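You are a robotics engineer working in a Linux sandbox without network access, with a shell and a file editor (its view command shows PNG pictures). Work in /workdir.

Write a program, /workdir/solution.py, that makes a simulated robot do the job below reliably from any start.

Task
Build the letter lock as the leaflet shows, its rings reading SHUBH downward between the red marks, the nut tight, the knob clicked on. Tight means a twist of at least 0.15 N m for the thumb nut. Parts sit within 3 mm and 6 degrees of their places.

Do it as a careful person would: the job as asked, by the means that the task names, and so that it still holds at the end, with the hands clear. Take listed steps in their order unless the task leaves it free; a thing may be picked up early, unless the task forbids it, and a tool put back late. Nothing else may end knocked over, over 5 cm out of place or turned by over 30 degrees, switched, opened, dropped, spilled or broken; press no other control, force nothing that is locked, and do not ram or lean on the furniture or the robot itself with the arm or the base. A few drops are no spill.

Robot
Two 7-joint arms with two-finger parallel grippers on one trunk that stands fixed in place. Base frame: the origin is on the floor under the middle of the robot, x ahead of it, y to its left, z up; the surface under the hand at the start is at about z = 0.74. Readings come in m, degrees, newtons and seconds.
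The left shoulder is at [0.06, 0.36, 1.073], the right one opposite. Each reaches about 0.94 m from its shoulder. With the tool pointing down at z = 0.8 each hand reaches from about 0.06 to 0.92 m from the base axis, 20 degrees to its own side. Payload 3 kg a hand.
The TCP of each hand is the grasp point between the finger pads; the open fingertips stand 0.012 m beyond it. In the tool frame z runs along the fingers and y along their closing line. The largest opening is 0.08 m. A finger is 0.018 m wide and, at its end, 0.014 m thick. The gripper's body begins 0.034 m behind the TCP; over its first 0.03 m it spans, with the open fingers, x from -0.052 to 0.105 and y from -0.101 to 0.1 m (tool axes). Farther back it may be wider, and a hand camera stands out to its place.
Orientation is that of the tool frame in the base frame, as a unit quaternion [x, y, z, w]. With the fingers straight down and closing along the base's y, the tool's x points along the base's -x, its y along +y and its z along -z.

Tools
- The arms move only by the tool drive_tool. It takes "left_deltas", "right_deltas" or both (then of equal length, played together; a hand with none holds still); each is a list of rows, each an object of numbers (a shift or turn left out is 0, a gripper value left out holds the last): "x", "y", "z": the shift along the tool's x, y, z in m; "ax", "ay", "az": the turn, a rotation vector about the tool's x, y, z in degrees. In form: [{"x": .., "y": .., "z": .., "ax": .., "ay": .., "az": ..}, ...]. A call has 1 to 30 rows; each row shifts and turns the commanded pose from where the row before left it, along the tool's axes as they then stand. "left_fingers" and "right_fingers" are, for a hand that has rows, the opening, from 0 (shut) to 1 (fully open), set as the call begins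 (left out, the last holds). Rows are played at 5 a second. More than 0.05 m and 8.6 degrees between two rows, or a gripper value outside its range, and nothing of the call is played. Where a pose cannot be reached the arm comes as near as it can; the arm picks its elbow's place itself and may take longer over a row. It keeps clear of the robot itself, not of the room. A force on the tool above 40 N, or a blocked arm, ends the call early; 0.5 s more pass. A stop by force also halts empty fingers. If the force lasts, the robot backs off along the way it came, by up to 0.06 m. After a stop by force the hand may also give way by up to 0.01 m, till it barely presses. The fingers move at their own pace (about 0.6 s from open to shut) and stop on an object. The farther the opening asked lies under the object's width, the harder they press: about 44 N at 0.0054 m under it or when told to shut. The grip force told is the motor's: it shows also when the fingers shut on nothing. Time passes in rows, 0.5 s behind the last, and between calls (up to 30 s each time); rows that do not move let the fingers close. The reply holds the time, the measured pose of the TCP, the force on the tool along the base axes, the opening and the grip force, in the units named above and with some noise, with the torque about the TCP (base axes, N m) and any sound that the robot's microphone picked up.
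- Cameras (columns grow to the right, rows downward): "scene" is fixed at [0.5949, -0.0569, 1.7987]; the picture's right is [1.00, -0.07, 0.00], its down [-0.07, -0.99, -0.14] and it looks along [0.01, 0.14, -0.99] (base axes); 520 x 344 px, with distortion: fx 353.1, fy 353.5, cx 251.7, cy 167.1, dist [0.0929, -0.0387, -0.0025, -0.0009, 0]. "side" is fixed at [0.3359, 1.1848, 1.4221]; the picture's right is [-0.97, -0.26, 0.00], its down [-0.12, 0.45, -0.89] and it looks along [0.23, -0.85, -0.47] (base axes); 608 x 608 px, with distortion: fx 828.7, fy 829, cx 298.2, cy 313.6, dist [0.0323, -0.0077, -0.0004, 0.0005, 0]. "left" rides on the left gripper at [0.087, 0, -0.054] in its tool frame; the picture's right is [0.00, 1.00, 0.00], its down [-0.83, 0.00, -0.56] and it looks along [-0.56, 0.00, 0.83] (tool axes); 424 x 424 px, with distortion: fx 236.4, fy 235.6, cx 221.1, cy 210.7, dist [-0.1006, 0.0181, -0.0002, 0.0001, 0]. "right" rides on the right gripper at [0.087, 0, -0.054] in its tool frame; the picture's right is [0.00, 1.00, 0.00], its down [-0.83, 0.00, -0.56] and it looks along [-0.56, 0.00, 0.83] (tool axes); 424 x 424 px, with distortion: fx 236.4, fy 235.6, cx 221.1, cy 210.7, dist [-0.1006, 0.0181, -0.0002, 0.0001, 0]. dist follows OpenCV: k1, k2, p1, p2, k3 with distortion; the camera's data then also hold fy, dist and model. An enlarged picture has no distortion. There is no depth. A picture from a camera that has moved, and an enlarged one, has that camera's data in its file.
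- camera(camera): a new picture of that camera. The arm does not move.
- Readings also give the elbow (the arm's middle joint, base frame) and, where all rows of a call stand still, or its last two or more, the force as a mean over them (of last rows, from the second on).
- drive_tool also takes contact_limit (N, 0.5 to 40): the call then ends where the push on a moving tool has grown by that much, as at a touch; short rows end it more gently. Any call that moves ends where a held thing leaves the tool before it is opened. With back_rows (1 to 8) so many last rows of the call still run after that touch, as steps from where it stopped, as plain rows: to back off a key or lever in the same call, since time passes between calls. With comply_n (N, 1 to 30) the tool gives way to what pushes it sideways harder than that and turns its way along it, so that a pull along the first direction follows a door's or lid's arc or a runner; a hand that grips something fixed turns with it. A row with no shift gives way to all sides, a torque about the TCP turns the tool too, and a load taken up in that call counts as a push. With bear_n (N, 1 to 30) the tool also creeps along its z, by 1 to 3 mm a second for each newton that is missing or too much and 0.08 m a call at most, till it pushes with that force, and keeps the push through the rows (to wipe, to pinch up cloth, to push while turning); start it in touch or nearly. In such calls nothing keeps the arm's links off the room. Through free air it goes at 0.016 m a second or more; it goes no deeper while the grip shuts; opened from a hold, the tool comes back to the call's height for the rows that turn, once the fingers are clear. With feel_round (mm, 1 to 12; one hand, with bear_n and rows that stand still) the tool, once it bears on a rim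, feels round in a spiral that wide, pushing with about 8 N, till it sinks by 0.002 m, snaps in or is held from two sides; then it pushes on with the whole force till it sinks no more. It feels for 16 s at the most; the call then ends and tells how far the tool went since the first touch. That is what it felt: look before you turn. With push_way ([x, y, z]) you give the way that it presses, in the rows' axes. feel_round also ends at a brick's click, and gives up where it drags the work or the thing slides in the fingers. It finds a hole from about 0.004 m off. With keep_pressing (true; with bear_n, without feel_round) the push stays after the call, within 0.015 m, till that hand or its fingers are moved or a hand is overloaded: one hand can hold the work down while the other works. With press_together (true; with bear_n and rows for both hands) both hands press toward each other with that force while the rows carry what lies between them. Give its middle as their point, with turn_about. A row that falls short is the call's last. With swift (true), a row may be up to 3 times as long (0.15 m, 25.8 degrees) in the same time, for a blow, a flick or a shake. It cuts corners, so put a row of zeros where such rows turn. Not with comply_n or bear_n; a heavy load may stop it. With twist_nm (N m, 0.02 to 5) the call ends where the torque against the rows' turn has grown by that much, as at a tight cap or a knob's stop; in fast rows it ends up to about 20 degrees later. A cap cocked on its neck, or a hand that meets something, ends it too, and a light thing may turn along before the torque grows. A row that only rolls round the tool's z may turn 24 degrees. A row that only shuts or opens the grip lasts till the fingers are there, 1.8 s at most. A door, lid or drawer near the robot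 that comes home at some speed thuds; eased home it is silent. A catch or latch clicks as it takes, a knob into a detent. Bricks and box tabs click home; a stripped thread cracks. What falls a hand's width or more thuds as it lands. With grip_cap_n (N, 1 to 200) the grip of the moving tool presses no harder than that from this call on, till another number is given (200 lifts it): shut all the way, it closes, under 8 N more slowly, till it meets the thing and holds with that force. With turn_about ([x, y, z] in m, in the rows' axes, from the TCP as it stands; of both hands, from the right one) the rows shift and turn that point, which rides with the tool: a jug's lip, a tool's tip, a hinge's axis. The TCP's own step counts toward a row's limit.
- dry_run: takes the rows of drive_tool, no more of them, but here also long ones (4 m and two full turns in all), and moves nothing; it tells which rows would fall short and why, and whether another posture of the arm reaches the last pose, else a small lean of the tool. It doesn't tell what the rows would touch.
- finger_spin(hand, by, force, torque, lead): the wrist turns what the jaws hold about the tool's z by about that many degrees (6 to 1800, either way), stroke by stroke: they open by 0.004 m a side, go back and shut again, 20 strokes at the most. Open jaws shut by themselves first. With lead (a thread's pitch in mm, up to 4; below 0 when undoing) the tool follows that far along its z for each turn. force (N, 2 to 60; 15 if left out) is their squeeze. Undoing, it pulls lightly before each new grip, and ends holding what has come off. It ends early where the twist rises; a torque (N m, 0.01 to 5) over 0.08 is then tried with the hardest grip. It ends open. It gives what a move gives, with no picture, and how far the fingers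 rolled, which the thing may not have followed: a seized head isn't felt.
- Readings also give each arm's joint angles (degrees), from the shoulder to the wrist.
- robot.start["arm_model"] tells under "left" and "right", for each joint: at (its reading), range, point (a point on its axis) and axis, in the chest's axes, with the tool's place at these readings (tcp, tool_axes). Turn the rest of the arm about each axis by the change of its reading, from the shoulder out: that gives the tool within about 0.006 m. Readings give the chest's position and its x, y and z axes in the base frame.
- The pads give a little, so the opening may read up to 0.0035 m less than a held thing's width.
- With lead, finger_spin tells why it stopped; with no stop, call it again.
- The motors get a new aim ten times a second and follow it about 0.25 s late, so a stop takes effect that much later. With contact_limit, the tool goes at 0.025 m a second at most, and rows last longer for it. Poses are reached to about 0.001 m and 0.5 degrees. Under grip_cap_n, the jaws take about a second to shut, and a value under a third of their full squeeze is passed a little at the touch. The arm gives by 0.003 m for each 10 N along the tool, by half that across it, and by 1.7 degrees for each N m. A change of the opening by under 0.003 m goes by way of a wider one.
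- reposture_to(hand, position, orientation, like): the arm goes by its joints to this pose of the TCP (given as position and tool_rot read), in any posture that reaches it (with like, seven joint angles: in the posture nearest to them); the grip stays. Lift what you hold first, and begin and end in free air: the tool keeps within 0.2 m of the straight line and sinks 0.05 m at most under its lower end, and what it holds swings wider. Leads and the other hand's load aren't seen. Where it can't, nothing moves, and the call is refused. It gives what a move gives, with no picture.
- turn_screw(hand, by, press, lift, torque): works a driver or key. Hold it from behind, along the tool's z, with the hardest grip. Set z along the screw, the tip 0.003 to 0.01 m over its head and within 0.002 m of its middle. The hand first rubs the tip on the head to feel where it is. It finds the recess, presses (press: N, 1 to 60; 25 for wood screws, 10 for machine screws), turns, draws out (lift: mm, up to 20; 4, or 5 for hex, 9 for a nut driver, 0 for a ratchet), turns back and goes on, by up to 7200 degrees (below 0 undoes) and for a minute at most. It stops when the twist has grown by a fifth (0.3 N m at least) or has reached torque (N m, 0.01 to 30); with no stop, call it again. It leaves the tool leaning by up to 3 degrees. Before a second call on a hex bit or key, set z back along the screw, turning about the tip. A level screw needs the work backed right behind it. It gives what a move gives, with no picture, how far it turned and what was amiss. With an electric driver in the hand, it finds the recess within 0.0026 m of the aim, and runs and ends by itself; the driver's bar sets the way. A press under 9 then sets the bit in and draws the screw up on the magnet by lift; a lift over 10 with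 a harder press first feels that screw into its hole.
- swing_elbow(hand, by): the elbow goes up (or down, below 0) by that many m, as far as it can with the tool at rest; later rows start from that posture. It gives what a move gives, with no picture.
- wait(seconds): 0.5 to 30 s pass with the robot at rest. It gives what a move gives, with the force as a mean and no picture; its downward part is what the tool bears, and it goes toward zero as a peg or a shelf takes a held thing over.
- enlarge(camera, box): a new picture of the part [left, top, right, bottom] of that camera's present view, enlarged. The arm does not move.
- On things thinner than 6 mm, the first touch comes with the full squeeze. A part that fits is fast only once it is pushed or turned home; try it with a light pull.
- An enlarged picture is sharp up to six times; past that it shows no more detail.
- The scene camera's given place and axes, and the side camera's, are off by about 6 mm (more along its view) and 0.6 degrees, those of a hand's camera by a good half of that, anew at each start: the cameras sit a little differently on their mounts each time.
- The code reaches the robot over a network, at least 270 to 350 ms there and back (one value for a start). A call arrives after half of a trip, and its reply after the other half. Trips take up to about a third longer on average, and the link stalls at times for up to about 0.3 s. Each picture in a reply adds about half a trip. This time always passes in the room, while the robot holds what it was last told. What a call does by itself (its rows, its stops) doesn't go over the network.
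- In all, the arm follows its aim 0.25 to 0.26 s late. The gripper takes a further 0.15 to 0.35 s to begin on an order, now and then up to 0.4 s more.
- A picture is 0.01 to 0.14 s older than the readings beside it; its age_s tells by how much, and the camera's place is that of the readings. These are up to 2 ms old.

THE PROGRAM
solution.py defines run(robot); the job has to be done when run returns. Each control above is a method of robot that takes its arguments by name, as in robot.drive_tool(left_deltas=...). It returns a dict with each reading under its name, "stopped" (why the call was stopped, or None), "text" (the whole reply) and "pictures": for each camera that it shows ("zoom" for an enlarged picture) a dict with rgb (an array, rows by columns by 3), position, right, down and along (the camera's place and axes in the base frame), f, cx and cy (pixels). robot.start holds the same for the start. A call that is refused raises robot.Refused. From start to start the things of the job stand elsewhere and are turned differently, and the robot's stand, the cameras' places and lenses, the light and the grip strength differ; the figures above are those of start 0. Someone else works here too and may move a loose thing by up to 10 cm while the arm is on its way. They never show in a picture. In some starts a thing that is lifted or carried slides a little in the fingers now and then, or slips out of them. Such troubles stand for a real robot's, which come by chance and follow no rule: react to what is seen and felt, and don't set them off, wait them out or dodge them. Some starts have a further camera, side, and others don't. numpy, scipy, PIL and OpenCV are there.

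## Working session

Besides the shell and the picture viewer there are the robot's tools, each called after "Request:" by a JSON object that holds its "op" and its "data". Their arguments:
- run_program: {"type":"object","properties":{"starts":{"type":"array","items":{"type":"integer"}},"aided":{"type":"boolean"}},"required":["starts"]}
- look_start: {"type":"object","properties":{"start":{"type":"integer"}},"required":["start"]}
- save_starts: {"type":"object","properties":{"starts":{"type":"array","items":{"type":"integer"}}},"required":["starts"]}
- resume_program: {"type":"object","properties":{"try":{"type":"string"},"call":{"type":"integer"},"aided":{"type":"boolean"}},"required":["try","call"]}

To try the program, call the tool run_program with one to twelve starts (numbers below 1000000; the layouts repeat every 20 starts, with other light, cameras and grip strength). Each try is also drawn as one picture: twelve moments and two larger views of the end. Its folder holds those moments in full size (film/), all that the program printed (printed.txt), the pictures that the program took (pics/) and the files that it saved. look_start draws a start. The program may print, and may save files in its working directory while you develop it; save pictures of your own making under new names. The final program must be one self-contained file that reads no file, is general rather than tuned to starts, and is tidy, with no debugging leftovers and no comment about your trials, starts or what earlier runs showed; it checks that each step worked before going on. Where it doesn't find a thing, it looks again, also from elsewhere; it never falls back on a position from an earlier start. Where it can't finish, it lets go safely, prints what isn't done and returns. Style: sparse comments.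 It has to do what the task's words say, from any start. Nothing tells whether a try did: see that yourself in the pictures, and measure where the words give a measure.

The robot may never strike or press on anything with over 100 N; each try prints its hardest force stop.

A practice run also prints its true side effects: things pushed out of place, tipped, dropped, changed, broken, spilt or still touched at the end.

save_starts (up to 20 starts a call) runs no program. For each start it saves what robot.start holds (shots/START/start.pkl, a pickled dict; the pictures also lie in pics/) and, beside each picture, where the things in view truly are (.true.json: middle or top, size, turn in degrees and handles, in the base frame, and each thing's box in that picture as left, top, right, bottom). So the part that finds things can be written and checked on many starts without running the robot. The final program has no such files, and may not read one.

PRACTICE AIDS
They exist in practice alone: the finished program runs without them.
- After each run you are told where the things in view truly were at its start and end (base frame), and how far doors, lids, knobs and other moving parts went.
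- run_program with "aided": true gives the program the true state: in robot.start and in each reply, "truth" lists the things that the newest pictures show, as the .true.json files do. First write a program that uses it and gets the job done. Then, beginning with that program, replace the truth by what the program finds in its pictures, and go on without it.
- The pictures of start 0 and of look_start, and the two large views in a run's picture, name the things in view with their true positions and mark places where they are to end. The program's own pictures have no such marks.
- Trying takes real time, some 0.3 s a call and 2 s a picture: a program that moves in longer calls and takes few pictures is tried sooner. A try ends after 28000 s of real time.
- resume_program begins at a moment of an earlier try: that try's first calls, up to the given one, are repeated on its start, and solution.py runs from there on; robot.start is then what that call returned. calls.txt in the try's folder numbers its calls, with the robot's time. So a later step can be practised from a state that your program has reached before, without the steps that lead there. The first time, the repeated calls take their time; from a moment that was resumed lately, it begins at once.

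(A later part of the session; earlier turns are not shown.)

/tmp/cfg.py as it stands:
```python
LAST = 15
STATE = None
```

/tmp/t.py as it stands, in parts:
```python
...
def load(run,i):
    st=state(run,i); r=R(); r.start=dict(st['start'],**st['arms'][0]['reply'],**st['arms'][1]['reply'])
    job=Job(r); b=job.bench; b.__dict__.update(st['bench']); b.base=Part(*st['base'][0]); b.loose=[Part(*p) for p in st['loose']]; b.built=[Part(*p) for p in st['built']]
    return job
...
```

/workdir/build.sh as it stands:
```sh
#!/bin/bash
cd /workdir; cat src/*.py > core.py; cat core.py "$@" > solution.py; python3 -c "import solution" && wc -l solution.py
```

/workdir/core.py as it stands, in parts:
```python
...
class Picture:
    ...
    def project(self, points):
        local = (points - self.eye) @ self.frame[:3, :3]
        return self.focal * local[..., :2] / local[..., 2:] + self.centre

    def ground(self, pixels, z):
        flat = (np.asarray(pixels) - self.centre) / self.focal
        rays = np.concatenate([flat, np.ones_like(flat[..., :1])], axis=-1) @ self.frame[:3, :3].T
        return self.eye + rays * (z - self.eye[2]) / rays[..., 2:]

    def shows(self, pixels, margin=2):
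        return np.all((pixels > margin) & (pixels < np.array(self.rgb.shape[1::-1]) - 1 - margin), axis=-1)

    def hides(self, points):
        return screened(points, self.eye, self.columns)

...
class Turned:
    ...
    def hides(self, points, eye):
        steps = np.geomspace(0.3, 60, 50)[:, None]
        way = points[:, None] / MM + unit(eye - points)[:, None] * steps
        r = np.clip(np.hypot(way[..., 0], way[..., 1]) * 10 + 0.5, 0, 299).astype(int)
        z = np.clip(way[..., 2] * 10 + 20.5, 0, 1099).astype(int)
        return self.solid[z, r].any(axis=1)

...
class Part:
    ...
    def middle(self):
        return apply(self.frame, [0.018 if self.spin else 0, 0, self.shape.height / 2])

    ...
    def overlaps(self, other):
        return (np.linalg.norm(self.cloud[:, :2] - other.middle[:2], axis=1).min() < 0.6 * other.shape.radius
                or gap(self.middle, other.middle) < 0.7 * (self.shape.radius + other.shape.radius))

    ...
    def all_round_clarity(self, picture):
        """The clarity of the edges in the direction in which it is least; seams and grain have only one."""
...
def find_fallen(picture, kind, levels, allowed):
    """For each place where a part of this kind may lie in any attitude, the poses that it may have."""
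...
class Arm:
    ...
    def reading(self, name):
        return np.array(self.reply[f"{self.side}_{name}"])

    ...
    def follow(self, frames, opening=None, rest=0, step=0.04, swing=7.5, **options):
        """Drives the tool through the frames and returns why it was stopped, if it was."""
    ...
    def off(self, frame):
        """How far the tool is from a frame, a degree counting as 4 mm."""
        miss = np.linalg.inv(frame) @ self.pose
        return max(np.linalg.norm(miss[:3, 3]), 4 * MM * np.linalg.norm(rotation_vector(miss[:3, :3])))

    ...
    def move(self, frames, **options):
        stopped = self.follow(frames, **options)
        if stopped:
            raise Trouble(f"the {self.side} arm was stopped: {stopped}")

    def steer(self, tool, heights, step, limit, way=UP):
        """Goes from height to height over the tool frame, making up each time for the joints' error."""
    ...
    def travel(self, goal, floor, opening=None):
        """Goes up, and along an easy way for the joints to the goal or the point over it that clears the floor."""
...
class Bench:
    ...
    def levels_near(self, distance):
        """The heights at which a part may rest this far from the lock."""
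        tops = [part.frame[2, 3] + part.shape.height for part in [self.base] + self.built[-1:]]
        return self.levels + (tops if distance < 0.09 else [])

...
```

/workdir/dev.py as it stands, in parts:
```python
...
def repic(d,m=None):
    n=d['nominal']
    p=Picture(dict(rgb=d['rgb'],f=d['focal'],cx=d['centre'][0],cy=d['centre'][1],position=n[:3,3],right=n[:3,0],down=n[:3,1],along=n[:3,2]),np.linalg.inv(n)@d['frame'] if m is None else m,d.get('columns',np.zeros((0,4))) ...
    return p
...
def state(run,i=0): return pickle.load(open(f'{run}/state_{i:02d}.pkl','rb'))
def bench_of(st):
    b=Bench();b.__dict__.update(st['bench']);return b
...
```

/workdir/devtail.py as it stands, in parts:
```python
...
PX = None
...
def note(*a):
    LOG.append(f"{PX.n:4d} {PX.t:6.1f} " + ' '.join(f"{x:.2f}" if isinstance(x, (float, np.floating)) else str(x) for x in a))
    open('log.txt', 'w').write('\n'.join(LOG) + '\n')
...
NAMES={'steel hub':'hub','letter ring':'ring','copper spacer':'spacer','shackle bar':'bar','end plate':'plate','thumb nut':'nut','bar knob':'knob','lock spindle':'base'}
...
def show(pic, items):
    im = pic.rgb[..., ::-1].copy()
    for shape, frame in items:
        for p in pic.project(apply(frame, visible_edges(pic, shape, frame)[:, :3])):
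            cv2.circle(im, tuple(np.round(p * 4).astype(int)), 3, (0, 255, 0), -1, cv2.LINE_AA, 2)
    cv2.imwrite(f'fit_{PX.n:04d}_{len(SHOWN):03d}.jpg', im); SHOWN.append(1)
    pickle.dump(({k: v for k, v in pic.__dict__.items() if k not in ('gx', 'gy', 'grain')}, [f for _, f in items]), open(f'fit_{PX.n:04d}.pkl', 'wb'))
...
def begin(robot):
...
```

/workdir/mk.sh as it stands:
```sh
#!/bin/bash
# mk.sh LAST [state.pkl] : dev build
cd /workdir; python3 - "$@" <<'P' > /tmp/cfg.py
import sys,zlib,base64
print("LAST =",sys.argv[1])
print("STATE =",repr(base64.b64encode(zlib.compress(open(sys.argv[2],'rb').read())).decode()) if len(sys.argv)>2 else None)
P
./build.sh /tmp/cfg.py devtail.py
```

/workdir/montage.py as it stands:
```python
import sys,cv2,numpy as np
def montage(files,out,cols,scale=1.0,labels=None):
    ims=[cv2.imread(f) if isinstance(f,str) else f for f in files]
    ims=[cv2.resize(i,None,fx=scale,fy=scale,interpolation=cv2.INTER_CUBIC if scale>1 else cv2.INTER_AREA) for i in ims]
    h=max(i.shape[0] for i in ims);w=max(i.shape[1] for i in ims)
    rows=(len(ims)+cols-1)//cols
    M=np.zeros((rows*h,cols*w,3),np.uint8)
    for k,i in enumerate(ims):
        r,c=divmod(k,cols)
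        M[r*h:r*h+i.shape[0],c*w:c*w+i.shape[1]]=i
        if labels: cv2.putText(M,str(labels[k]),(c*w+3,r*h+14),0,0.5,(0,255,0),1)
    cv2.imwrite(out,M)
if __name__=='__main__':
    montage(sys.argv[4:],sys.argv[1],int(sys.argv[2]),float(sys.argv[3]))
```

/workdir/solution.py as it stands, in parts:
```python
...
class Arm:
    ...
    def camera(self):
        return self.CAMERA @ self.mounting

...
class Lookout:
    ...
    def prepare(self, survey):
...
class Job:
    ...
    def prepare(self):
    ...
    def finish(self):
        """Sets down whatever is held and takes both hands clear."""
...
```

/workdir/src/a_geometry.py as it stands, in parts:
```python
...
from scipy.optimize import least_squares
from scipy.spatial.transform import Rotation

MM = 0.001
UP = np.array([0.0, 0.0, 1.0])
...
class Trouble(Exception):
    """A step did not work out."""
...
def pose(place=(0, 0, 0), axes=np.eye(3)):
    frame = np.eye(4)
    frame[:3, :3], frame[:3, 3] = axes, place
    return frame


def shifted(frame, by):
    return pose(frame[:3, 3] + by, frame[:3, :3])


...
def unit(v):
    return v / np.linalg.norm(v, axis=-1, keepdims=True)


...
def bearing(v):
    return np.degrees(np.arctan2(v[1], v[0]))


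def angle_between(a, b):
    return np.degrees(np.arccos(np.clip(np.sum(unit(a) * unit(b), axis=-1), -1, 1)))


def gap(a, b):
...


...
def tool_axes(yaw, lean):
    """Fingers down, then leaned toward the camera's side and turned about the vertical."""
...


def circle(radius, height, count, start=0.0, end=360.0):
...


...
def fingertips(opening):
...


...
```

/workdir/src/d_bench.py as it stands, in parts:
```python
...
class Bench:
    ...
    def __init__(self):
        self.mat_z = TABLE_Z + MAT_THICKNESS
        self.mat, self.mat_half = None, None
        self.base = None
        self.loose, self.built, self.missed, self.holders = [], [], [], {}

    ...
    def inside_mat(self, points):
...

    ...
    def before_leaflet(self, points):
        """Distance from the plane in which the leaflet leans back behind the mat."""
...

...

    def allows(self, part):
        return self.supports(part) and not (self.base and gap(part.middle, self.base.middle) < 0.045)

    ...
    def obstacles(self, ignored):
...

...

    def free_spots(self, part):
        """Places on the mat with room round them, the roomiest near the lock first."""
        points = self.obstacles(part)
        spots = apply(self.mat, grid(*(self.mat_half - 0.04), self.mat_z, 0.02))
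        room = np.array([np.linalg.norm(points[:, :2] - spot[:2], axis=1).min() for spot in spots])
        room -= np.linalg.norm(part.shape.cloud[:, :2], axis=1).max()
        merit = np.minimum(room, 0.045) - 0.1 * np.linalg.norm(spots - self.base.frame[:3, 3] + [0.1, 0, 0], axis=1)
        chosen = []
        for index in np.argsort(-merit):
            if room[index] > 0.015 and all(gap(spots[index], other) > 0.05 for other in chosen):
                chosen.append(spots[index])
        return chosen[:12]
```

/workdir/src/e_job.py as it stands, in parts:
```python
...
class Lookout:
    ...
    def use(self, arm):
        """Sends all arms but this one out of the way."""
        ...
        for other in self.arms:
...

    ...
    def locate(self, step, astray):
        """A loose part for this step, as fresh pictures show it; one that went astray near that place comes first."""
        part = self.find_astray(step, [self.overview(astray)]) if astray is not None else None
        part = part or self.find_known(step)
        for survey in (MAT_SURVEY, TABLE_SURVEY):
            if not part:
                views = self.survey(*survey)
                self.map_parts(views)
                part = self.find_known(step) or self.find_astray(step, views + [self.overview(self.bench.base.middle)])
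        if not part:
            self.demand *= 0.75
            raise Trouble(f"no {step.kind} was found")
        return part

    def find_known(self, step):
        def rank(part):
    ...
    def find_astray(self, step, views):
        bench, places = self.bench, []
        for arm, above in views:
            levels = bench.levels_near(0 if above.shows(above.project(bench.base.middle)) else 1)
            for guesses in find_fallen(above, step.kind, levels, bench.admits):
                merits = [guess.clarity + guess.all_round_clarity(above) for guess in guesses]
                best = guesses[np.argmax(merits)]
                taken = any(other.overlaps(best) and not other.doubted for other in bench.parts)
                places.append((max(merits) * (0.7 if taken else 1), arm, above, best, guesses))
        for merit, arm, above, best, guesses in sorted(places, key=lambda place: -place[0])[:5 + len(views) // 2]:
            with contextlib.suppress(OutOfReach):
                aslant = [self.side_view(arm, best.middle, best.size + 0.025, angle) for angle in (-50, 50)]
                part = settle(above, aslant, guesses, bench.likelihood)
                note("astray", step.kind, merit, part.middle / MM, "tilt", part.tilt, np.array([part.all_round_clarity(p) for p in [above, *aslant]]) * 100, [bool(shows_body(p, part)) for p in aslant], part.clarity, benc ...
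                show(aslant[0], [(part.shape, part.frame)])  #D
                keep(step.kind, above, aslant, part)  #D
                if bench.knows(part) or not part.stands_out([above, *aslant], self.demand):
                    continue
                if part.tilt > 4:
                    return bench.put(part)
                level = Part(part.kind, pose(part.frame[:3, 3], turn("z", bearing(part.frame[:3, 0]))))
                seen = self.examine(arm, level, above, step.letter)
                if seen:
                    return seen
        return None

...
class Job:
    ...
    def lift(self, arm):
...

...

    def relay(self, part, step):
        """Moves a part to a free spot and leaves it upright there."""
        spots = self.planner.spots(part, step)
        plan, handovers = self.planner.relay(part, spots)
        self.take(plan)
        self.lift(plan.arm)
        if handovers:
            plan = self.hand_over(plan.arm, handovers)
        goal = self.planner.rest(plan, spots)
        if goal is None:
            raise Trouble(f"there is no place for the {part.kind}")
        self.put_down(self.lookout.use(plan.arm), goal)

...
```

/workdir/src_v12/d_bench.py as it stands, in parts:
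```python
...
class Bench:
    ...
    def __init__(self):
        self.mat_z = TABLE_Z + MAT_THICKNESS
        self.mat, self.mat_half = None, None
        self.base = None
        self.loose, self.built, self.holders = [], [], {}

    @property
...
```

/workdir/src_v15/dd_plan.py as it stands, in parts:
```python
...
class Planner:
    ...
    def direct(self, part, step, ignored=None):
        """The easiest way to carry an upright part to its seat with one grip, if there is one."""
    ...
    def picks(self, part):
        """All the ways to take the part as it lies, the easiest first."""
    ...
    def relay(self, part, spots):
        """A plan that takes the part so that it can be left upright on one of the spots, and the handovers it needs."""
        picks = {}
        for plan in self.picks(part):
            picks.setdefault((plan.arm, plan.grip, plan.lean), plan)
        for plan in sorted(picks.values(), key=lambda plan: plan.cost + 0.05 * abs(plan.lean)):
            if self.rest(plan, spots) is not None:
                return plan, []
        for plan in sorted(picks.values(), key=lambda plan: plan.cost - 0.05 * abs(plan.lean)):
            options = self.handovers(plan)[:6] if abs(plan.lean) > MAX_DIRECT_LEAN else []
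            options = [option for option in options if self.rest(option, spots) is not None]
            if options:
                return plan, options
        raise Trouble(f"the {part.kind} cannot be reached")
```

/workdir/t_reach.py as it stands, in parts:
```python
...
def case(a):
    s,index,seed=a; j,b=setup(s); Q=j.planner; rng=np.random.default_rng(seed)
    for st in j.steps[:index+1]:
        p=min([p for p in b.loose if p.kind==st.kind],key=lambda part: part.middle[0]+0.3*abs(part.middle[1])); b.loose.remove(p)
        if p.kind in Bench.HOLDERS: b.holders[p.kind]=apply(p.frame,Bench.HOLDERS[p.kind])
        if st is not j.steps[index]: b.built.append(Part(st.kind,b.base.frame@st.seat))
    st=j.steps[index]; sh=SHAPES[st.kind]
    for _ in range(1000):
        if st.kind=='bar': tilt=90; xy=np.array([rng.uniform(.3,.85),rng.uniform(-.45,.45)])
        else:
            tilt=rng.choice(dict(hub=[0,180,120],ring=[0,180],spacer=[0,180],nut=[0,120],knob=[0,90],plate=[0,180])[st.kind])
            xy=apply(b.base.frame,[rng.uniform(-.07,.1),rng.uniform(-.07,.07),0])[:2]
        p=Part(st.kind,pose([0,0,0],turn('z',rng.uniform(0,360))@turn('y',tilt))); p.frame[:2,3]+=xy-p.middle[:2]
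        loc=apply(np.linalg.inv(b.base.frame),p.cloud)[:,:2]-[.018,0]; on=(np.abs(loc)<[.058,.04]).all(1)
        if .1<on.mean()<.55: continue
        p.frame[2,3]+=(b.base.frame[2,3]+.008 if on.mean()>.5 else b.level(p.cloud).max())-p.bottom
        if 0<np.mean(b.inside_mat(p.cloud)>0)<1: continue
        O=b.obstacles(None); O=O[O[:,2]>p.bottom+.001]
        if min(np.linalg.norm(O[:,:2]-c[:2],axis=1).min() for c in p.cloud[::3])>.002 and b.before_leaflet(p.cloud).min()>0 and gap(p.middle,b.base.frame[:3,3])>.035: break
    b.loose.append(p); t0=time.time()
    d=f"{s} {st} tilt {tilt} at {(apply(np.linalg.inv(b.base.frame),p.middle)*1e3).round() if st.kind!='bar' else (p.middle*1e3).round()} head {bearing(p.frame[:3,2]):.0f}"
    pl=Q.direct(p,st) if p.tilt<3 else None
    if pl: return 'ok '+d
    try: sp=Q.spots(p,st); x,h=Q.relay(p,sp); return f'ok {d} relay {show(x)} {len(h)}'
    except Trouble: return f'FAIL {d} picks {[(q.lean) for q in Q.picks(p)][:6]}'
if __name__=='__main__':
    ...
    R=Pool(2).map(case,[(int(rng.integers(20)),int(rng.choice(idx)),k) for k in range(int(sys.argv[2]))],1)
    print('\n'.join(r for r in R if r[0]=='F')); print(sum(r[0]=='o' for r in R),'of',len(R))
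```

View /workdir/v/m.png

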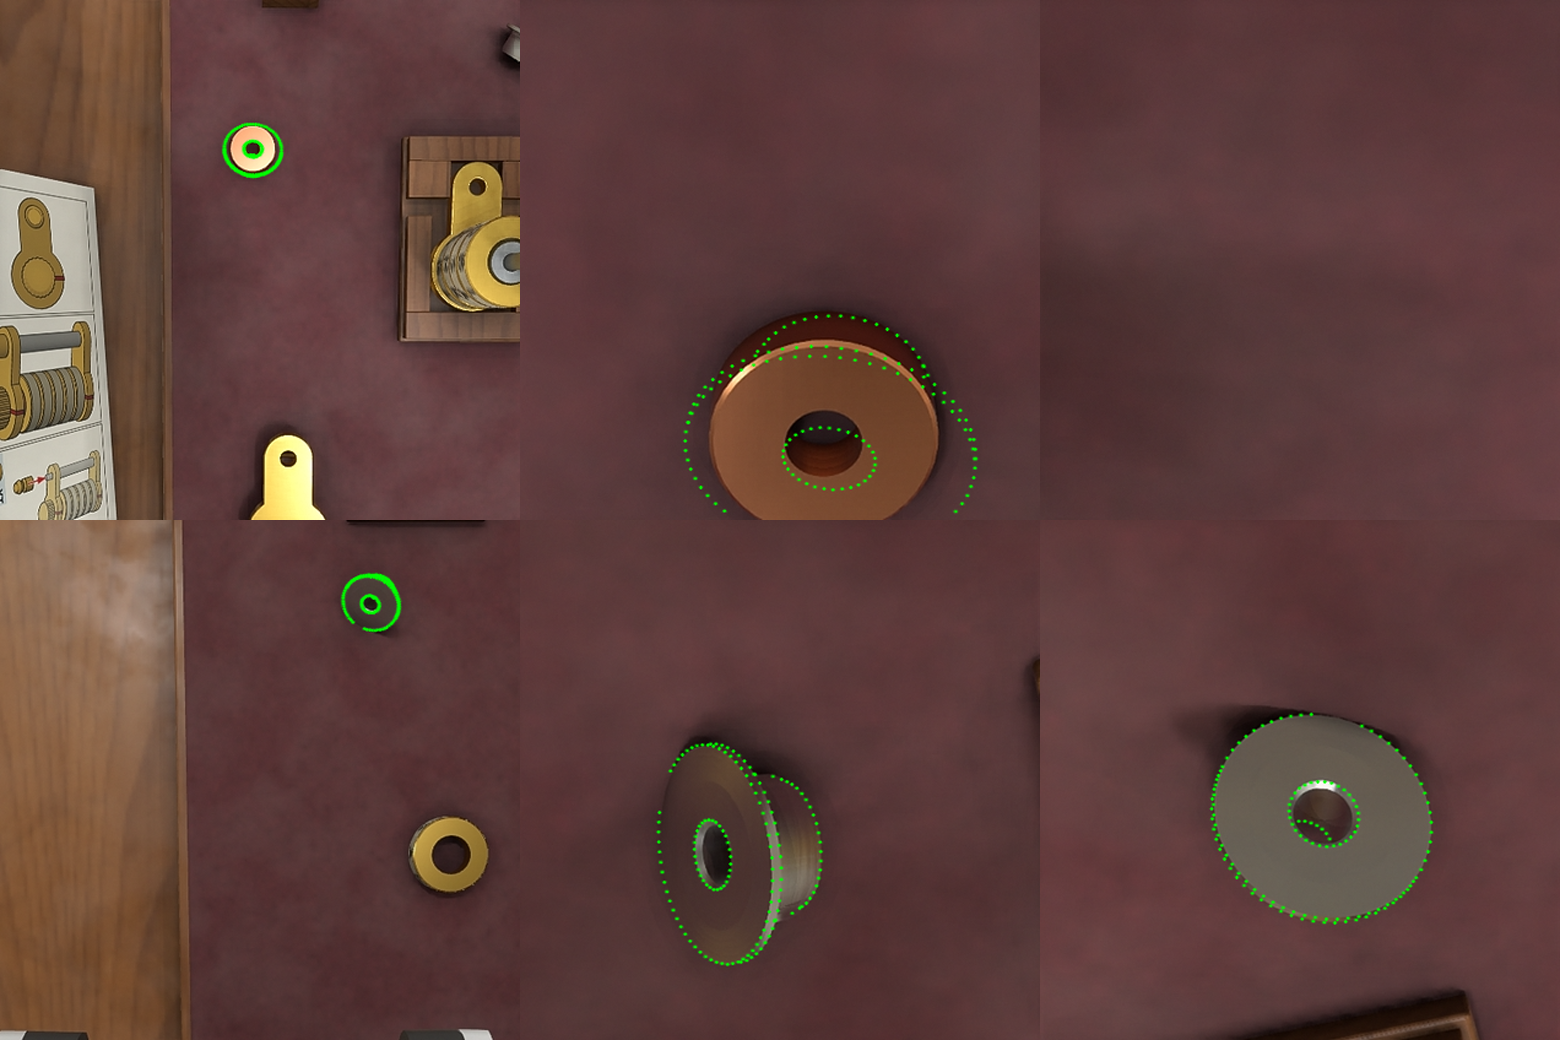

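```bash
cd /workdir; cp -r src src_v16; python3 - <<'E'
import re
def sub(f,a,b):
    s=open(f).read(); assert s.count(a)==1,(f,a,s.count(a)); open(f,'w').write(s.replace(a,b))
sub('src/a_geometry.py',"from scipy.spatial.transform","from scipy.spatial.distance import cdist\nfrom scipy.spatial.transform")
sub('src/d_bench.py',"self.loose, self.built, self.missed, self.holders = [], [], [], {}","self.loose, self.built, self.holders = [], [], {}\n        self.missed, self.refuted = [], []")
sub('src/d_bench.py',"    def allows(self, part):",'''    def promise(self, part, picture):
        """How much a likeness counts (0 to 1): less amid the edges of other things, and where it has proved false."""
        pixel = picture.project(part.middle)
        taken = any(gap(picture.ground(pixel, other.middle[2]), other.middle) < other.shape.radius
                    for other in self.parts if not other.doubted and other.tilt < 3)
        cluttered = self.inside_mat(part.middle) < 0.02 or gap(part.middle, self.base.middle) < 0.075
        refuted = sum(gap(part.middle, place) < 0.012 for place in self.refuted)
        return 0.7 ** sum([int(taken), int(cluttered), refuted]) * (1 - picture.hides(part.cloud).mean())

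    def allows(self, part):''')
sub('src/d_bench.py',"    def free_spots(self, part):",'''    def way_out(self, part, distance):
        """The level shift of this length that takes the part farthest from all that stands round it."""
        points = self.obstacles(part)
        points = points[points[:, 2] > part.bottom + 0.002]

        def room(cloud):
            return min(cdist(cloud[:, :2], points[:, :2]).min(), self.before_leaflet(cloud).min(),
                       np.abs(self.inside_mat(cloud)).min() + 0.005)

        return max(circle(distance, 0, 24), key=lambda shift: sum(room(part.cloud + shift / n) for n in (1, 2, 5)))

    def free_spots(self, part):''')
sub('src/dd_plan.py','''        """A plan that takes the part so that it can be left upright on one of the spots, and the handovers it needs."""''','''        """A plan, if any, that takes the part so that it can be left upright on a spot, and the handovers it needs."""''')
sub('src/dd_plan.py','''        raise Trouble(f"the {part.kind} cannot be reached")
''','''        return None, []

    def drag(self, part, shift):
        """The arm and the tool frame with which shut fingertips can press on the part all along the shift."""
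        cloud, tools = part.cloud, []
        for reach, yaw, lean in itertools.product((0, 0.4), range(-180, 180, 15), range(-30, 31, 15)):
            spot, axes = part.middle + reach * part.shape.radius * unit(shift), tool_axes(yaw, lean)
            spot[2] = cloud[np.linalg.norm(cloud[:, :2] - spot[:2], axis=1) < 0.012, 2].max() - 0.002
            tips = fingertips(0) @ axes.T
            tools.append(pose(spot - tips[tips[:, 2] < tips[:, 2].min() + 1e-4].mean(axis=0), axes))
        costs = sum(self.costs([shifted(tool, share * shift) for tool in tools], 0, part) for share in (0, 0.5, 1))
        costs += [0.5 * np.linalg.norm(tool[:2, 2]) + 100 * gap(tool[:3, 3], part.middle) for tool in tools]
        if not np.isfinite(costs.min()):
            raise Trouble(f"the {part.kind} cannot be reached")
        arm, index = np.unravel_index(costs.argmin(), costs.shape)
        return self.arms[arm], tools[index]
''')
sub('src/e_job.py','''                best = guesses[np.argmax(merits)]
                taken = any(other.overlaps(best) and not other.doubted for other in bench.parts)
                places.append((max(merits) * (0.7 if taken else 1), arm, above, best, guesses))
        for merit, arm, above, best, guesses in sorted(places, key=lambda place: -place[0])[:5 + len(views) // 2]:
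            with contextlib.suppress(OutOfReach):
''','''                places.append((max(merits), guesses[np.argmax(merits)], above, arm, guesses))
        for _ in range(min(len(places), 5 + len(views) // 2)):
            places.sort(key=lambda place: place[0] * bench.promise(*place[1:3]))
            merit, best, above, arm, guesses = places.pop()
            bench.refuted.append(best.middle)
            with contextlib.suppress(OutOfReach):
''')
sub('src/e_job.py','''            raise Trouble(f"no {step.kind} was found")
        return part
''','''            raise Trouble(f"no {step.kind} was found")
        self.bench.refuted.clear()
        return part
''')
sub('src/e_job.py','''    def relay(self, part, step):
        """Moves a part to a free spot and leaves it upright there."""
        spots = self.planner.spots(part, step)
        plan, handovers = self.planner.relay(part, spots)
''','''    def drag(self, part):
        """Draws a part into the open under the tips of the shut fingers."""
        shift = self.bench.way_out(part, 0.035)
        arm, tool = self.planner.drag(part, shift)
        self.lookout.use(arm).travel(tool, self.bench.floor, opening=0.001)
        arm.move([shifted(tool, 0.03 * UP)], step=0.02)
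        self.planner.failed.append(tool)
        self.astray = part.middle + shift / 2
        if not arm.steer(tool, [0.01, -0.008], 0.001, 2.5):
            note("drag", (arm.pose - tool)[:3, 3] / MM, shift / MM, arm.reading("ft_force"), arm.side, bearing(-tool[:3, 0]), angle_between(tool[:3, 2], -UP))  #D
            arm.follow([shifted(arm.aim, shift)], step=0.003, bear_n=4)
            note("dragged", (arm.pose - tool)[:3, 3] / MM, arm.reading("ft_force"))  #D
        part.doubted = True
        self.lift(arm)

    def relay(self, part, step):
        """Moves a part to a free spot and leaves it upright there, or drags it if it cannot be gripped."""
        spots = self.planner.spots(part, step)
        plan, handovers = self.planner.relay(part, spots)
        if not plan:
            self.drag(part)
            return
''')
s=open('t_reach.py').read()
s=s.replace("""    try: sp=Q.spots(p,st); x,h=Q.relay(p,sp); return f'ok {d} relay {show(x)} {len(h)}'
    except Trouble: return f'FAIL {d} picks {[(q.lean) for q in Q.picks(p)][:6]}'""","""    log=''
    for k in range(3):
        if p.tilt<3 and Q.direct(p,st): return 'ok '+d+log
        sp=Q.spots(p,st); x,h=Q.relay(p,sp)
        if x: return f'ok {d}{log} relay {show(x)} {len(h)}'
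        t0=time.time(); sh=b.way_out(p,.035)
        try: arm,tool=Q.drag(p,sh)
        except Trouble: return f'FAIL {d}{log}'
        log+=f' DRAG {(sh@b.base.frame[:3,:3]*1e3).round()[:2]} {arm.side} lean {angle_between(tool[:3,2],-UP):.0f} {time.time()-t0:.1f}s'
        p.frame=shifted(p.frame,sh)
    return f'FAIL {d}{log}'""").replace("if r[0]=='F')","if r[0]=='F' or 'DRAG' in r)")
open('t_reach.py','w').write(s)
E
./mk.sh 15; export OMP_NUM_THREADS=1; time python3 t_reach.py 1 80 4 6 8 9 10 10 12 12 13 14
```

```text
1832 solution.pymultiprocessing.pool.RemoteTraceback: 
"""
Traceback (most recent call last):
  File "/workdir/t_reach.py", line 31, in case
    try: arm,tool=Q.drag(p,sh)
                  ~~~~~~^^^^^^
  File "/workdir/core.py", line 1222, in drag
    spot[2] = cloud[np.linalg.norm(cloud[:, :2] - spot[:2], axis=1) < 0.012, 2].max() - 0.002
              ~~~~~~~~~~~~~~~~~~~~~~~~~~~~~~~~~~~~~~~~~~~~~~~~~~~~~~~~~~~~~~~~~~~~~^^
ValueError: zero-size array to reduction operation maximum which has no identity
"""

The above exception was the direct cause of the following exception:

Traceback (most recent call last):
  File "/workdir/t_reach.py", line 39, in <module>
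    R=Pool(2).map(case,[(int(rng.integers(20)),int(rng.choice(idx)),k) for k in range(int(sys.argv[2]))],1)
ValueError: zero-size array to reduction operation maximum which has no identity

real	3m34.613s
user	7m1.022s
sys	0m3.388s
```

```bash
cd /workdir; python3 - <<'E'
def sub(f,a,b):
    s=open(f).read(); assert s.count(a)==1,(f,a,s.count(a)); open(f,'w').write(s.replace(a,b))
sub('src/dd_plan.py','''            spot[2] = cloud[np.linalg.norm(cloud[:, :2] - spot[:2], axis=1) < 0.012, 2].max() - 0.002
''','''            distances = np.linalg.norm(cloud[:, :2] - spot[:2], axis=1)
            spot[2] = cloud[distances < distances.min() + 0.008, 2].max() - 0.002
''')
E
./mk.sh 15; export OMP_NUM_THREADS=1; time python3 t_reach.py 1 80 4 6 8 9 10 10 12 12 13 14
```

```text
1833 solution.py
ok 16 knob tilt 0 at [-54.  -9.   7.] head 0 DRAG [-35.  -5.] left lean 30 1.2s
ok 1 hub tilt 120 at [52. 58.  5.] head -50 DRAG [ 5. 35.] right lean 30 0.7s relay r140,122 7.5 6
ok 17 plate tilt 180 at [22. 65. -2.] head 102 DRAG [ 5. 35.] right lean 0 1.4s relay r-155,-78 2.8 6
ok 2 knob tilt 0 at [ 39. -52.   7.] head 0 DRAG [ -5. -35.] left lean 30 1.2s
FAIL 14 knob tilt 0 at [-0. 62.  7.] head 0
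ok 9 plate tilt 180 at [88. 47. -2.] head 46 DRAG [ 5. 35.] right lean 0 1.6s relay r180,16 3.2 6
ok 15 knob tilt 0 at [ 8. 61.  7.] head 0 DRAG [-5. 35.] left lean 15 1.3s
ok 1 plate tilt 180 at [ 50. -61.  -2.] head 85 DRAG [ 13. -32.] left lean 15 1.5s relay l180,-95 3.3 6
ok 13 nut tilt 120 at [12. 63.  8.] head -14 DRAG [-5. 35.] left lean 15 1.2s relay l125,166 2.6 6
ok 8 nut tilt 120 at [ 19. -61.   8.] head 115 DRAG [ 13. -32.] left lean 30 1.2s relay l85,-66 13.9 0
FAIL 19 knob tilt 0 at [20. 51.  7.] head 0
ok 6 nut tilt 120 at [-69. -38.   8.] head 41 DRAG [-35.  -5.] left lean 30 1.2s relay l105,-136 4.0 6
ok 19 nut tilt 0 at [-28.  30.  17.] head 0 DRAG [-21.  28.] left lean 30 1.2s
78 of 80
real	3m43.137s
user	7m19.971s
sys	0m2.728s
```

```bash
cd /workdir; sed -i 's/range(-180, 180, 15), range(-30, 31, 15))/range(-180, 180, 15), range(-45, 46, 15))/' src/dd_plan.py; cat > dragtail.py <<'E'
def run(robot):
    job, first = begin(robot)
    def where(kind, near):
        T = [t for t in PX.r.camera(camera='scene').get('truth') or [] if NAMES.get(t['name']) == kind]
        t = min(T, key=lambda t: np.linalg.norm(t['centre'] - near)); return np.array(t['centre']) / MM, t['tilt']
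    try:
        job.prepare(); b = job.bench
        for kind, lean in (('spacer', 0), ('ring', 30), ('hub', -30), ('nut', 15), ('ring', 0), ('knob', 30)):
            part = min((p for p in b.loose if p.kind == kind and not p.doubted), key=lambda p: p.middle[0])
            LEANS_TEST[:] = [lean]
            note('before', kind, *where(kind, part.middle))
            try: job.drag(part)
            except Trouble as t: note('TROUBLE', t)
            job.lookout.use(None)
            note('after', kind, *where(kind, job.astray))
    except Exception as e:
        import traceback; note(traceback.format_exc()); print(repr(e))
    job.finish(); note('finished')
LEANS_TEST = [0]
E
./mk.sh 15; ./build.sh /tmp/cfg.py devtail.py dragtail.py; sed -i 's/range(-45, 46, 15))/LEANS_TEST)/' solution.py; grep -n LEANS_TEST solution.py
```

```text
1833 solution.py
1852 solution.py
1220:        for reach, yaw, lean in itertools.product((0, 0.4), range(-180, 180, 15), LEANS_TEST):
1843:            LEANS_TEST[:] = [lean]
1852:LEANS_TEST = [0]
```

Request:
{"op": "run_program", "data": {"starts": [46,53], "aided": true}}

```text
start 46: the program ran to its end; ended at 312 s after 122 calls; force stops 0; side effects: none; picture: runs/017_start46/film.png
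truly, at the start (base frame, m): steel hub middle [0.624, 0.113, 0.764], turned -90.0 degrees; letter ring middle [0.624, -0.137, 0.763], turned -20.0 degrees; steel hub middle [0.624, 0.181, 0.764], turned -90.0 degrees; letter ring middle [0.624, -0.215, 0.763], turned 110.0 degrees; steel hub middle [0.624, 0.249, 0.764], turned -90.0 degrees; letter ring middle [0.624, -0.293, 0.763], turned -130.0 degrees; steel hub middle [0.678, 0.157, 0.764], turned 101.0 degrees; letter ring middle [0.699, -0.176, 0.763], turned 40.0 degrees; steel hub middle [0.694, 0.215, 0.764], turned -90.0 degrees; letter ring middle [0.699, -0.254, 0.763], turned -70.0 degrees; copper spacer middle [0.772, -0.027, 0.762], turned -100.0 degrees; shackle bar middle [0.784, -0.152, 0.811], turned -90.0 degrees; end plate middle [0.784, 0.15, 0.771], turned -90.0 degrees; thumb nut middle [0.784, -0.227, 0.767], turned -90.0 degrees; bar knob middle [0.766, -0.303, 0.771], turned 21.0 degrees; lock spindle middle [0.679, -0.005, 0.812], turned -90.0 degrees
truly, at the end (base frame, m): steel hub middle [0.624, 0.113, 0.764], turned -90.0 degrees; letter ring middle [0.61, -0.125, 0.763], turned -20.0 degrees; steel hub middle [0.613, 0.179, 0.764], turned -90.0 degrees; letter ring middle [0.592, -0.219, 0.763], turned 110.0 degrees; steel hub middle [0.624, 0.249, 0.764], turned -90.0 degrees; letter ring middle [0.624, -0.293, 0.763], turned -130.0 degrees; steel hub middle [0.678, 0.157, 0.764], turned 101.0 degrees; letter ring middle [0.699, -0.176, 0.763], turned 40.0 degrees; steel hub middle [0.694, 0.215, 0.764], turned -90.0 degrees; letter ring middle [0.699, -0.254, 0.763], turned -70.0 degrees; copper spacer middle [0.791, -0.053, 0.762], turned -100.0 degrees; shackle bar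 middle [0.784, -0.152, 0.811], turned -90.0 degrees; end plate middle [0.784, 0.15, 0.771], turned -90.0 degrees; thumb nut middle [0.786, -0.228, 0.767], turned -90.0 degrees; bar knob middle [0.766, -0.303, 0.771], turned 22.0 degrees

start 53: the program ran to its end; ended at 317 s after 121 calls; force stops 0; side effects: none; picture: runs/017_start53/film.png
truly, at the start (base frame, m): steel hub middle [0.574, 0.113, 0.764], turned -90.0 degrees; letter ring middle [0.574, -0.137, 0.763], turned -20.0 degrees; steel hub middle [0.574, 0.181, 0.764], turned -90.0 degrees; letter ring middle [0.574, -0.215, 0.763], turned 110.0 degrees; steel hub middle [0.574, 0.249, 0.764], turned -90.0 degrees; letter ring middle [0.574, -0.293, 0.763], turned -130.0 degrees; steel hub middle [0.644, 0.147, 0.764], turned -90.0 degrees; letter ring middle [0.649, -0.176, 0.763], turned 40.0 degrees; steel hub middle [0.644, 0.215, 0.764], turned -90.0 degrees; letter ring middle [0.649, -0.254, 0.763], turned -70.0 degrees; copper spacer middle [0.526, 0.073, 0.762], turned 5.0 degrees; shackle bar middle [0.734, -0.152, 0.811], turned -90.0 degrees; end plate middle [0.734, 0.15, 0.771], turned -90.0 degrees; thumb nut middle [0.734, -0.227, 0.767], turned -90.0 degrees; bar knob middle [0.734, -0.292, 0.771], turned -90.0 degrees; lock spindle middle [0.629, -0.005, 0.812], turned -90.0 degrees
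truly, at the end (base frame, m): steel hub middle [0.598, 0.103, 0.764], turned -90.0 degrees; letter ring middle [0.574, -0.137, 0.763], turned -20.0 degrees; steel hub middle [0.574, 0.181, 0.764], turned -90.0 degrees; letter ring middle [0.543, -0.22, 0.763], turned 110.0 degrees; steel hub middle [0.574, 0.249, 0.764], turned -90.0 degrees; letter ring middle [0.555, -0.371, 0.763], turned -124.0 degrees; steel hub middle [0.644, 0.147, 0.764], turned -90.0 degrees; letter ring middle [0.649, -0.176, 0.763], turned 40.0 degrees; steel hub middle [0.644, 0.215, 0.764], turned -90.0 degrees; letter ring middle [0.649, -0.254, 0.763], turned -70.0 degrees; copper spacer middle [0.538, 0.047, 0.762], turned 5.0 degrees; shackle bar middle [0.734, -0.152, 0.811], turned -90.0 degrees; end plate middle [0.734, 0.15, 0.771], turned -90.0 degrees; thumb nut middle [0.749, -0.216, 0.767], turned -90.0 degrees; bar knob middle [0.734, -0.292, 0.771], turned -90.0 degrees
```

```bash
cd /workdir; for s in 46 53; do echo == $s; grep -v "steer\|cal \|map \|base " runs/017_start$s/log.txt | cut -c1-170; done
```

```text
== 46
  57  135.9 before spacer [772. -27. 762.] 0
   [61 drive_tool] stopped in row 9 (right hand): the force on the tool changed by as much as was asked; the commanded pose now l 
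  61  150.3 drag [ 0.3 -0.5  2. ] [ 21.3 -27.8   0. ] [-1.  0.  0.] right -45.00 0.00
  62  153.5 dragged [ 21.6 -28.3   1.9] [-0.6  1.9  3.6]
  66  163.5 after spacer [791. -53. 762.] 0
  66  163.5 before ring [ 624. -137.  763.] 0
   [70 drive_tool] stopped in row 11 (right hand): the force on the tool changed by as much as was asked; the commanded pose now  
  70  177.9 drag [-1.1 -1.4  1.9] [-27.8  21.3   0. ] [0.4 0.5 0.4] right -15.00 30.00
  71  181.1 dragged [-28.5  19.9   2. ] [ 0.5 -0.5 -0.4]
  74  188.3 after ring [ 610. -125.  763.] 0
  74  188.3 before hub [624. 181. 764.] 0
   [78 drive_tool] stopped in row 14 (left hand): the force on the tool changed by as much as was asked; the commanded pose now l 
  78  206.2 drag [1.  0.6 1.9] [-34.7  -4.6   0. ] [ 0.3  0.  -0.1] left -135.00 30.00
  79  209.4 dragged [-35.5  -6.   -1.3] [-0.4  0.3  0.5]
  82  219.0 after hub [613. 179. 764.] 0
  82  219.0 before nut [ 784. -227.  767.] 0
   [86 drive_tool] stopped in row 11 (right hand): the force on the tool changed by as much as was asked; the commanded pose now  
  86  234.1 drag [ 0.5 -1.2  2. ] [ 27.8 -21.3   0. ] [-0.9  0.4  0. ] right 120.00 15.00
  87  237.3 dragged [ 28.8 -25.7 -11.6] [0.3 0.  0.5]
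  90  245.7 after nut [ 786. -228.  767.] 0
  90  245.7 before ring [ 624. -215.  763.] 0
   [95 drive_tool] stopped in row 9 (right hand): the force on the tool changed by as much as was asked; the commanded pose now l 
  95  264.9 drag [ 0.4 -0.5  2.1] [-34.7  -4.6   0. ] [-1.3 -0.5  1.1] right -165.00 0.00
  96  268.1 dragged [-32.6  -4.7   2.1] [ 1.5 -0.8  3.7]
 100  280.1 after ring [ 592. -219.  763.] 0
 100  280.1 before knob [ 766. -303.  771.] 0
   [104 drive_tool] stopped in row 10 (right hand): the force on the tool changed by as much as was asked; the commanded pose now  
 104  295.0 drag [ 1.7 -0.5  0.5] [  4.6 -34.7   0. ] [-0.2  0.2 -0.1] right -90.00 30.00
 105  298.2 dragged [  6.  -26.8 -14.8] [ 0.3 -0.3  0.3]
 108  306.4 after knob [ 766. -303.  771.] 0
 110  311.6 finished
== 53
  55  132.5 before spacer [526.  73. 762.] 0
   [60 drive_tool] stopped in row 10 (right hand): the force on the tool changed by as much as was asked; the commanded pose now  
  60  152.3 drag [-0.3 -0.   1.6] [ 13.4 -32.3   0. ] [ 0.7 -1.   0.3] right -150.00 0.00
  61  155.6 dragged [ 13.2 -32.2   1.7] [-1.   2.3  3.4]
  65  170.7 after spacer [538.  47. 762.] 0
  65  170.7 before ring [ 574. -293.  763.] 0
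  72  193.4 after ring [ 555. -371.  763.] 0
  72  193.4 before hub [574. 113. 764.] 0
   [76 drive_tool] stopped in row 10 (left hand): the force on the tool changed by as much as was asked; the commanded pose now l 
  76  210.5 drag [-0.  -0.2  1.9] [ 32.3 -13.4   0. ] [-0.3  0.1  0.1] left -135.00 30.00
  77  213.7 dragged [ 31.8 -14.8   1.5] [-0.4  1.2  5.6]
  80  223.4 after hub [598. 103. 764.] 0
  80  223.4 before nut [ 734. -227.  767.] 0
   [84 drive_tool] stopped in row 12 (right hand): the force on the tool changed by as much as was asked; the commanded pose now  
  84  238.6 drag [-0.5 -0.7  1.8] [27.8 21.3  0. ] [ 0.6  0.1 -0.5] right -30.00 15.00
  85  241.8 dragged [26.8 20.3  1.6] [-2.  -1.2  3.6]
  88  249.8 after nut [ 749. -216.  767.] 0
  88  249.8 before ring [ 574. -215.  763.] 0
   [94 drive_tool] stopped in row 10 (left hand): the force on the tool changed by as much as was asked; the commanded pose now l 
  94  270.1 drag [-0.2 -0.5  1.9] [-34.7  -4.6   0. ] [-0.7 -0.2  0.7] left -30.00 0.00
  95  273.3 dragged [-34.2  -5.9   2. ] [2.7 1.3 3.8]
  99  285.0 after ring [ 543. -220.  763.] 0
  99  285.0 before knob [ 734. -292.  771.] 0
   [103 drive_tool] stopped in row 11 (right hand): the force on the tool changed by as much as was asked; the commanded pose now  
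 103  300.3 drag [ 0.  -1.8  0.2] [ -4.6 -34.7   0. ] [-0.4  0.6 -1.2] right -90.00 30.00
 104  303.5 dragged [ -5.1 -27.6 -14.8] [ 0.4 -0.3 -0.4]
 107  311.7 after knob [ 734. -292.  771.] 0
 109  316.8 finished
```

```bash
cd /workdir; python3 - <<'E'
def sub(f,a,b):
    s=open(f).read(); assert s.count(a)==1,(f,a,s.count(a)); open(f,'w').write(s.replace(a,b))
sub('src/dd_plan.py','''        cloud, tools = part.cloud, []
        for reach, yaw, lean in itertools.product((0, 0.4), range(-180, 180, 15), range(-45, 46, 15)):
''','''        cloud, tools = part.cloud, []
        ways = np.array(list(itertools.product((-0.5, -0.2, 0.3), range(-180, 180, 15), range(-45, 46, 15))))
        for reach, yaw, lean in ways:
''')
sub('src/dd_plan.py','''        costs += [0.5 * np.linalg.norm(tool[:2, 2]) + 100 * gap(tool[:3, 3], part.middle) for tool in tools]
''','''        costs += 8 * ways[:, 0] + 0.04 * np.abs(ways[:, 2])  # From behind a round top, they push as they slide off.
''')
E
./mk.sh 15; export OMP_NUM_THREADS=1; time python3 t_reach.py 1 40 13 14 14 10 8
```

```text
1834 solution.py
ok 17 knob tilt 90 at [-61. -16.   2.] head 147 DRAG [-35.   5.] left lean 30 2.6s relay r75,-33 2.2 0
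ok 5 knob tilt 90 at [-23. -34.  16.] head 160 DRAG [-13. -32.] right lean 45 2.4s relay r75,-20 3.8 0
ok 1 nut tilt 120 at [-65.  -9.   8.] head 175 DRAG [-35.  -5.] left lean 15 2.4s DRAG [-35.  -5.] left lean 0 2.5s relay l125,-5 2.8 6
ok 19 nut tilt 120 at [  3. -57.   8.] head 125 DRAG [ -5. -35.] right lean 45 2.2s relay l85,-54 9.1 0
ok 7 knob tilt 90 at [ 55. -68.   2.] head 91 DRAG [ 28. -21.] left lean 30 2.6s relay r135,-89 1.7 6
ok 0 spacer tilt 180 at [  8. -53.  -2.] head -172 DRAG [  5. -35.] left lean 45 2.3s relay r180,38 2.3 6
FAIL 1 knob tilt 0 at [33. 29. 21.] head 0
ok 9 knob tilt 90 at [-36. -58.   2.] head -125 DRAG [-21. -28.] right lean 30 2.5s DRAG [-35.   5.] left lean 15 2.5s relay l135,55 1.7 6
ok 5 knob tilt 90 at [-30. -61.   2.] head -103 DRAG [-21. -28.] right lean 30 2.6s relay l135,77 1.9 6
ok 18 knob tilt 0 at [-17. -53.   7.] head 0 DRAG [ -5. -35.] right lean 30 2.2s
ok 5 nut tilt 120 at [-58.  24.   8.] head 170 DRAG [-35.   5.] left lean 15 2.3s DRAG [-28. -21.] left lean 0 2.4s relay l125,-21 5.1 6
ok 7 nut tilt 120 at [90. 23.  8.] head -85 DRAG [35.  5.] right lean 15 2.2s relay r120,95 2.5 6
39 of 40
real	2m53.822s
user	5m24.124s
sys	0m3.137s
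```

```bash
cd /workdir; cat t_fallen.py; cat t_false.py | head -40; python3 -m pyflakes --version; python3 -m pylint --version; python3 -m flake8 --version
```

```text
from dev import *
def one(f):
    d=pickle.load(open(f,'rb')); run=os.path.dirname(f); st=state(run); b=bench_of(st)
    b.holders={}; b.base=Part(*st['base'][0]); b.loose=[Part(k,fr,0.8) for k,fr in d['loose']]
    pics=[repic(p) for p in d['pics']]; t=d['truth']; c=np.array(t['centre']); kind=d['kind']; t0=time.time()
    P=[]; above=pics[0]
    for g in find_fallen(above,kind,b.levels_near(0 if above.shows(above.project(b.base.middle)) else 1),b.admits):
        merit,best=max(((x.clarity+x.all_round_clarity(above),x) for x in g),key=lambda m:m[0])
        taken=any(o.overlaps(best) and not o.doubted for o in b.parts)
        P.append((merit*(0.7 if taken else 1),g,best))
    P.sort(key=lambda p:-p[0]); t1=time.time()
    near=[i for i,p in enumerate(P) if gap(p[2].middle,c)<(0.03 if kind=="bar" else 0.014)]
    if not near: return f,f"{kind} tilt {t['tilt']} MISSED of {len(P)}",overlay(pics[1],[])
    while True:
        part=settle(pics[0],pics[1:],P[near[0]][1],b.likelihood)
        if part.stands_out(pics,1) or len(near)==1: break
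        near.pop(0)
    return f,f"{kind} z {c[2]*1e3:.0f} tilt {t['tilt']} rank {near[0]} merit {P[near[0]][0]:.2f} -> tilt {part.tilt:.0f} err {np.linalg.norm(part.middle-c)/MM:.1f} clar {part.clarity:.2f} round {np.array([part.all_round_clarity(p) for p in pics])} body {sum(shows_body(p,part) for p in pics)} {part.stands_out(pics,1)} t {t1-t0:.0f}",overlay(pics[1],[(part.shape,part.frame)])
if __name__=='__main__':
    from multiprocessing import Pool
    cv2.setNumThreads(1); ims=[]
    for f,txt,im in Pool(2).imap(one,sorted(glob.glob(sys.argv[1] if len(sys.argv)>1 else 'runs/013_*/drop_*.pkl'))):
        print(f[14:16],f[-6:-4],txt,flush=True); ims.append(cv2.resize(im,(200,200),interpolation=cv2.INTER_AREA))
    montage(ims,'v/m.png',8)
from dev import *
import re
def feats(pic,part):
    e=visible_edges(pic,part.shape,part.frame)
    if len(e)<12: return None
    px,n=pic.trace(part.frame,e); s=edge_scores(pic,part.shape,part.frame)/PLAIN_SUPPORT[part.kind]
    w=np.exp(2*(doubled(n)@np.array([[np.cos(a),np.sin(a)] for a in np.linspace(0,2*np.pi,8,endpoint=False)]).T-1))
    bins=(s@w)/w.sum(0)
    rgb=pic.sample(pic.rgb,pic.project(part.cloud)[None])[0]
    return s.mean(),bins.min(),np.mean(is_metal(rgb,FACES[part.kind][0])),np.mean(is_metal(rgb,'steel'))
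rows=[];ims=[]
for r in sorted(glob.glob('runs/01[45]_*')):
    for l in open(r+'/log.txt'):
        w=l.split()
        if len(w)>3 and w[2]=='astray':
            d,fr=pickle.load(open(f'{r}/fit_{int(w[0]):04d}.pkl','rb')); cl=float(w[-2])
            if cl<0.45: continue
            pic=repic(d); part=Part(w[3],fr[0]); F=feats(pic,part)
            if F is None or (part.tilt<4 and cl>.8): continue
            rows.append(f"{len(rows)} {r[9:]} {w[0]} {w[3]} tilt {part.tilt:.0f} {(part.middle/MM).round()} clar {cl:.2f} | "+' '.join(f'{x:.2f}' for x in F)+' '+w[-1])
            im=cv2.resize(overlay(pic,[(part.shape,part.frame)]),(150,150),interpolation=cv2.INTER_AREA); cv2.putText(im,str(len(rows)-1),(2,14),0,.5,(255,255,0),1); ims.append(im)
print('\n'.join(rows)); montage(ims,'v/m.png',10)
python3.13: No module named pyflakes
python3.13: No module named pylint
python3.13: No module named flake8
```

```bash
cd /workdir; cat > /tmp/t1.py <<'E'
import sys; sys.path.insert(0,'/workdir')
from dev import *
run='runs/016_start58'; st=state(run,8); b=bench_of(st); b.refuted=[]
b.base=Part(*st['base'][0]); b.loose=[Part(*p) for p in st['loose']]; b.built=[Part(*p) for p in st['built']]
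seen=[];pics=[]
for f in sorted(glob.glob(run+'/astray_*.pkl')):
    n=int(f[-8:-4])
    if 1000<=n<=1051:
        d=pickle.load(open(f,'rb'))['pics'][0]
        if not any(np.allclose(d['frame'],s) for s in seen): seen.append(d['frame']); pics.append(repic(d))
def one(above):
    out=[]
    for g in find_fallen(above,'hub',b.levels_near(0 if above.shows(above.project(b.base.middle)) else 1),b.admits):
        m=[x.clarity+x.all_round_clarity(above) for x in g]; best=g[np.argmax(m)]
        out.append((max(m)*b.promise(best,above),max(m),best.middle/MM))
    return out
from multiprocessing import Pool
cv2.setNumThreads(1)
R=sorted(sum(Pool(2).map(one,pics),[]),key=lambda r:-r[0]); print(len(pics))
for r in R[:12]: print(f'{r[0]:.2f} {r[1]:.2f}',r[2].round())
E
OMP_NUM_THREADS=1 python3 /tmp/t1.py
```

```text
5
1.50 2.14 [807.  22. 674.]
1.17 1.17 [780. 233. 728.]
0.91 0.91 [656.  -5. 750.]
0.81 1.16 [631.  74. 858.]
0.81 1.16 [681.  66. 725.]
0.80 1.14 [649.  99. 800.]
0.79 1.13 [659.  51. 806.]
0.78 1.12 [691.  65. 722.]
0.77 1.10 [654.  51. 802.]
0.76 1.08 [638. 120. 816.]
0.74 1.06 [653.  49. 803.]
0.73 1.04 [673.  50. 806.]
```

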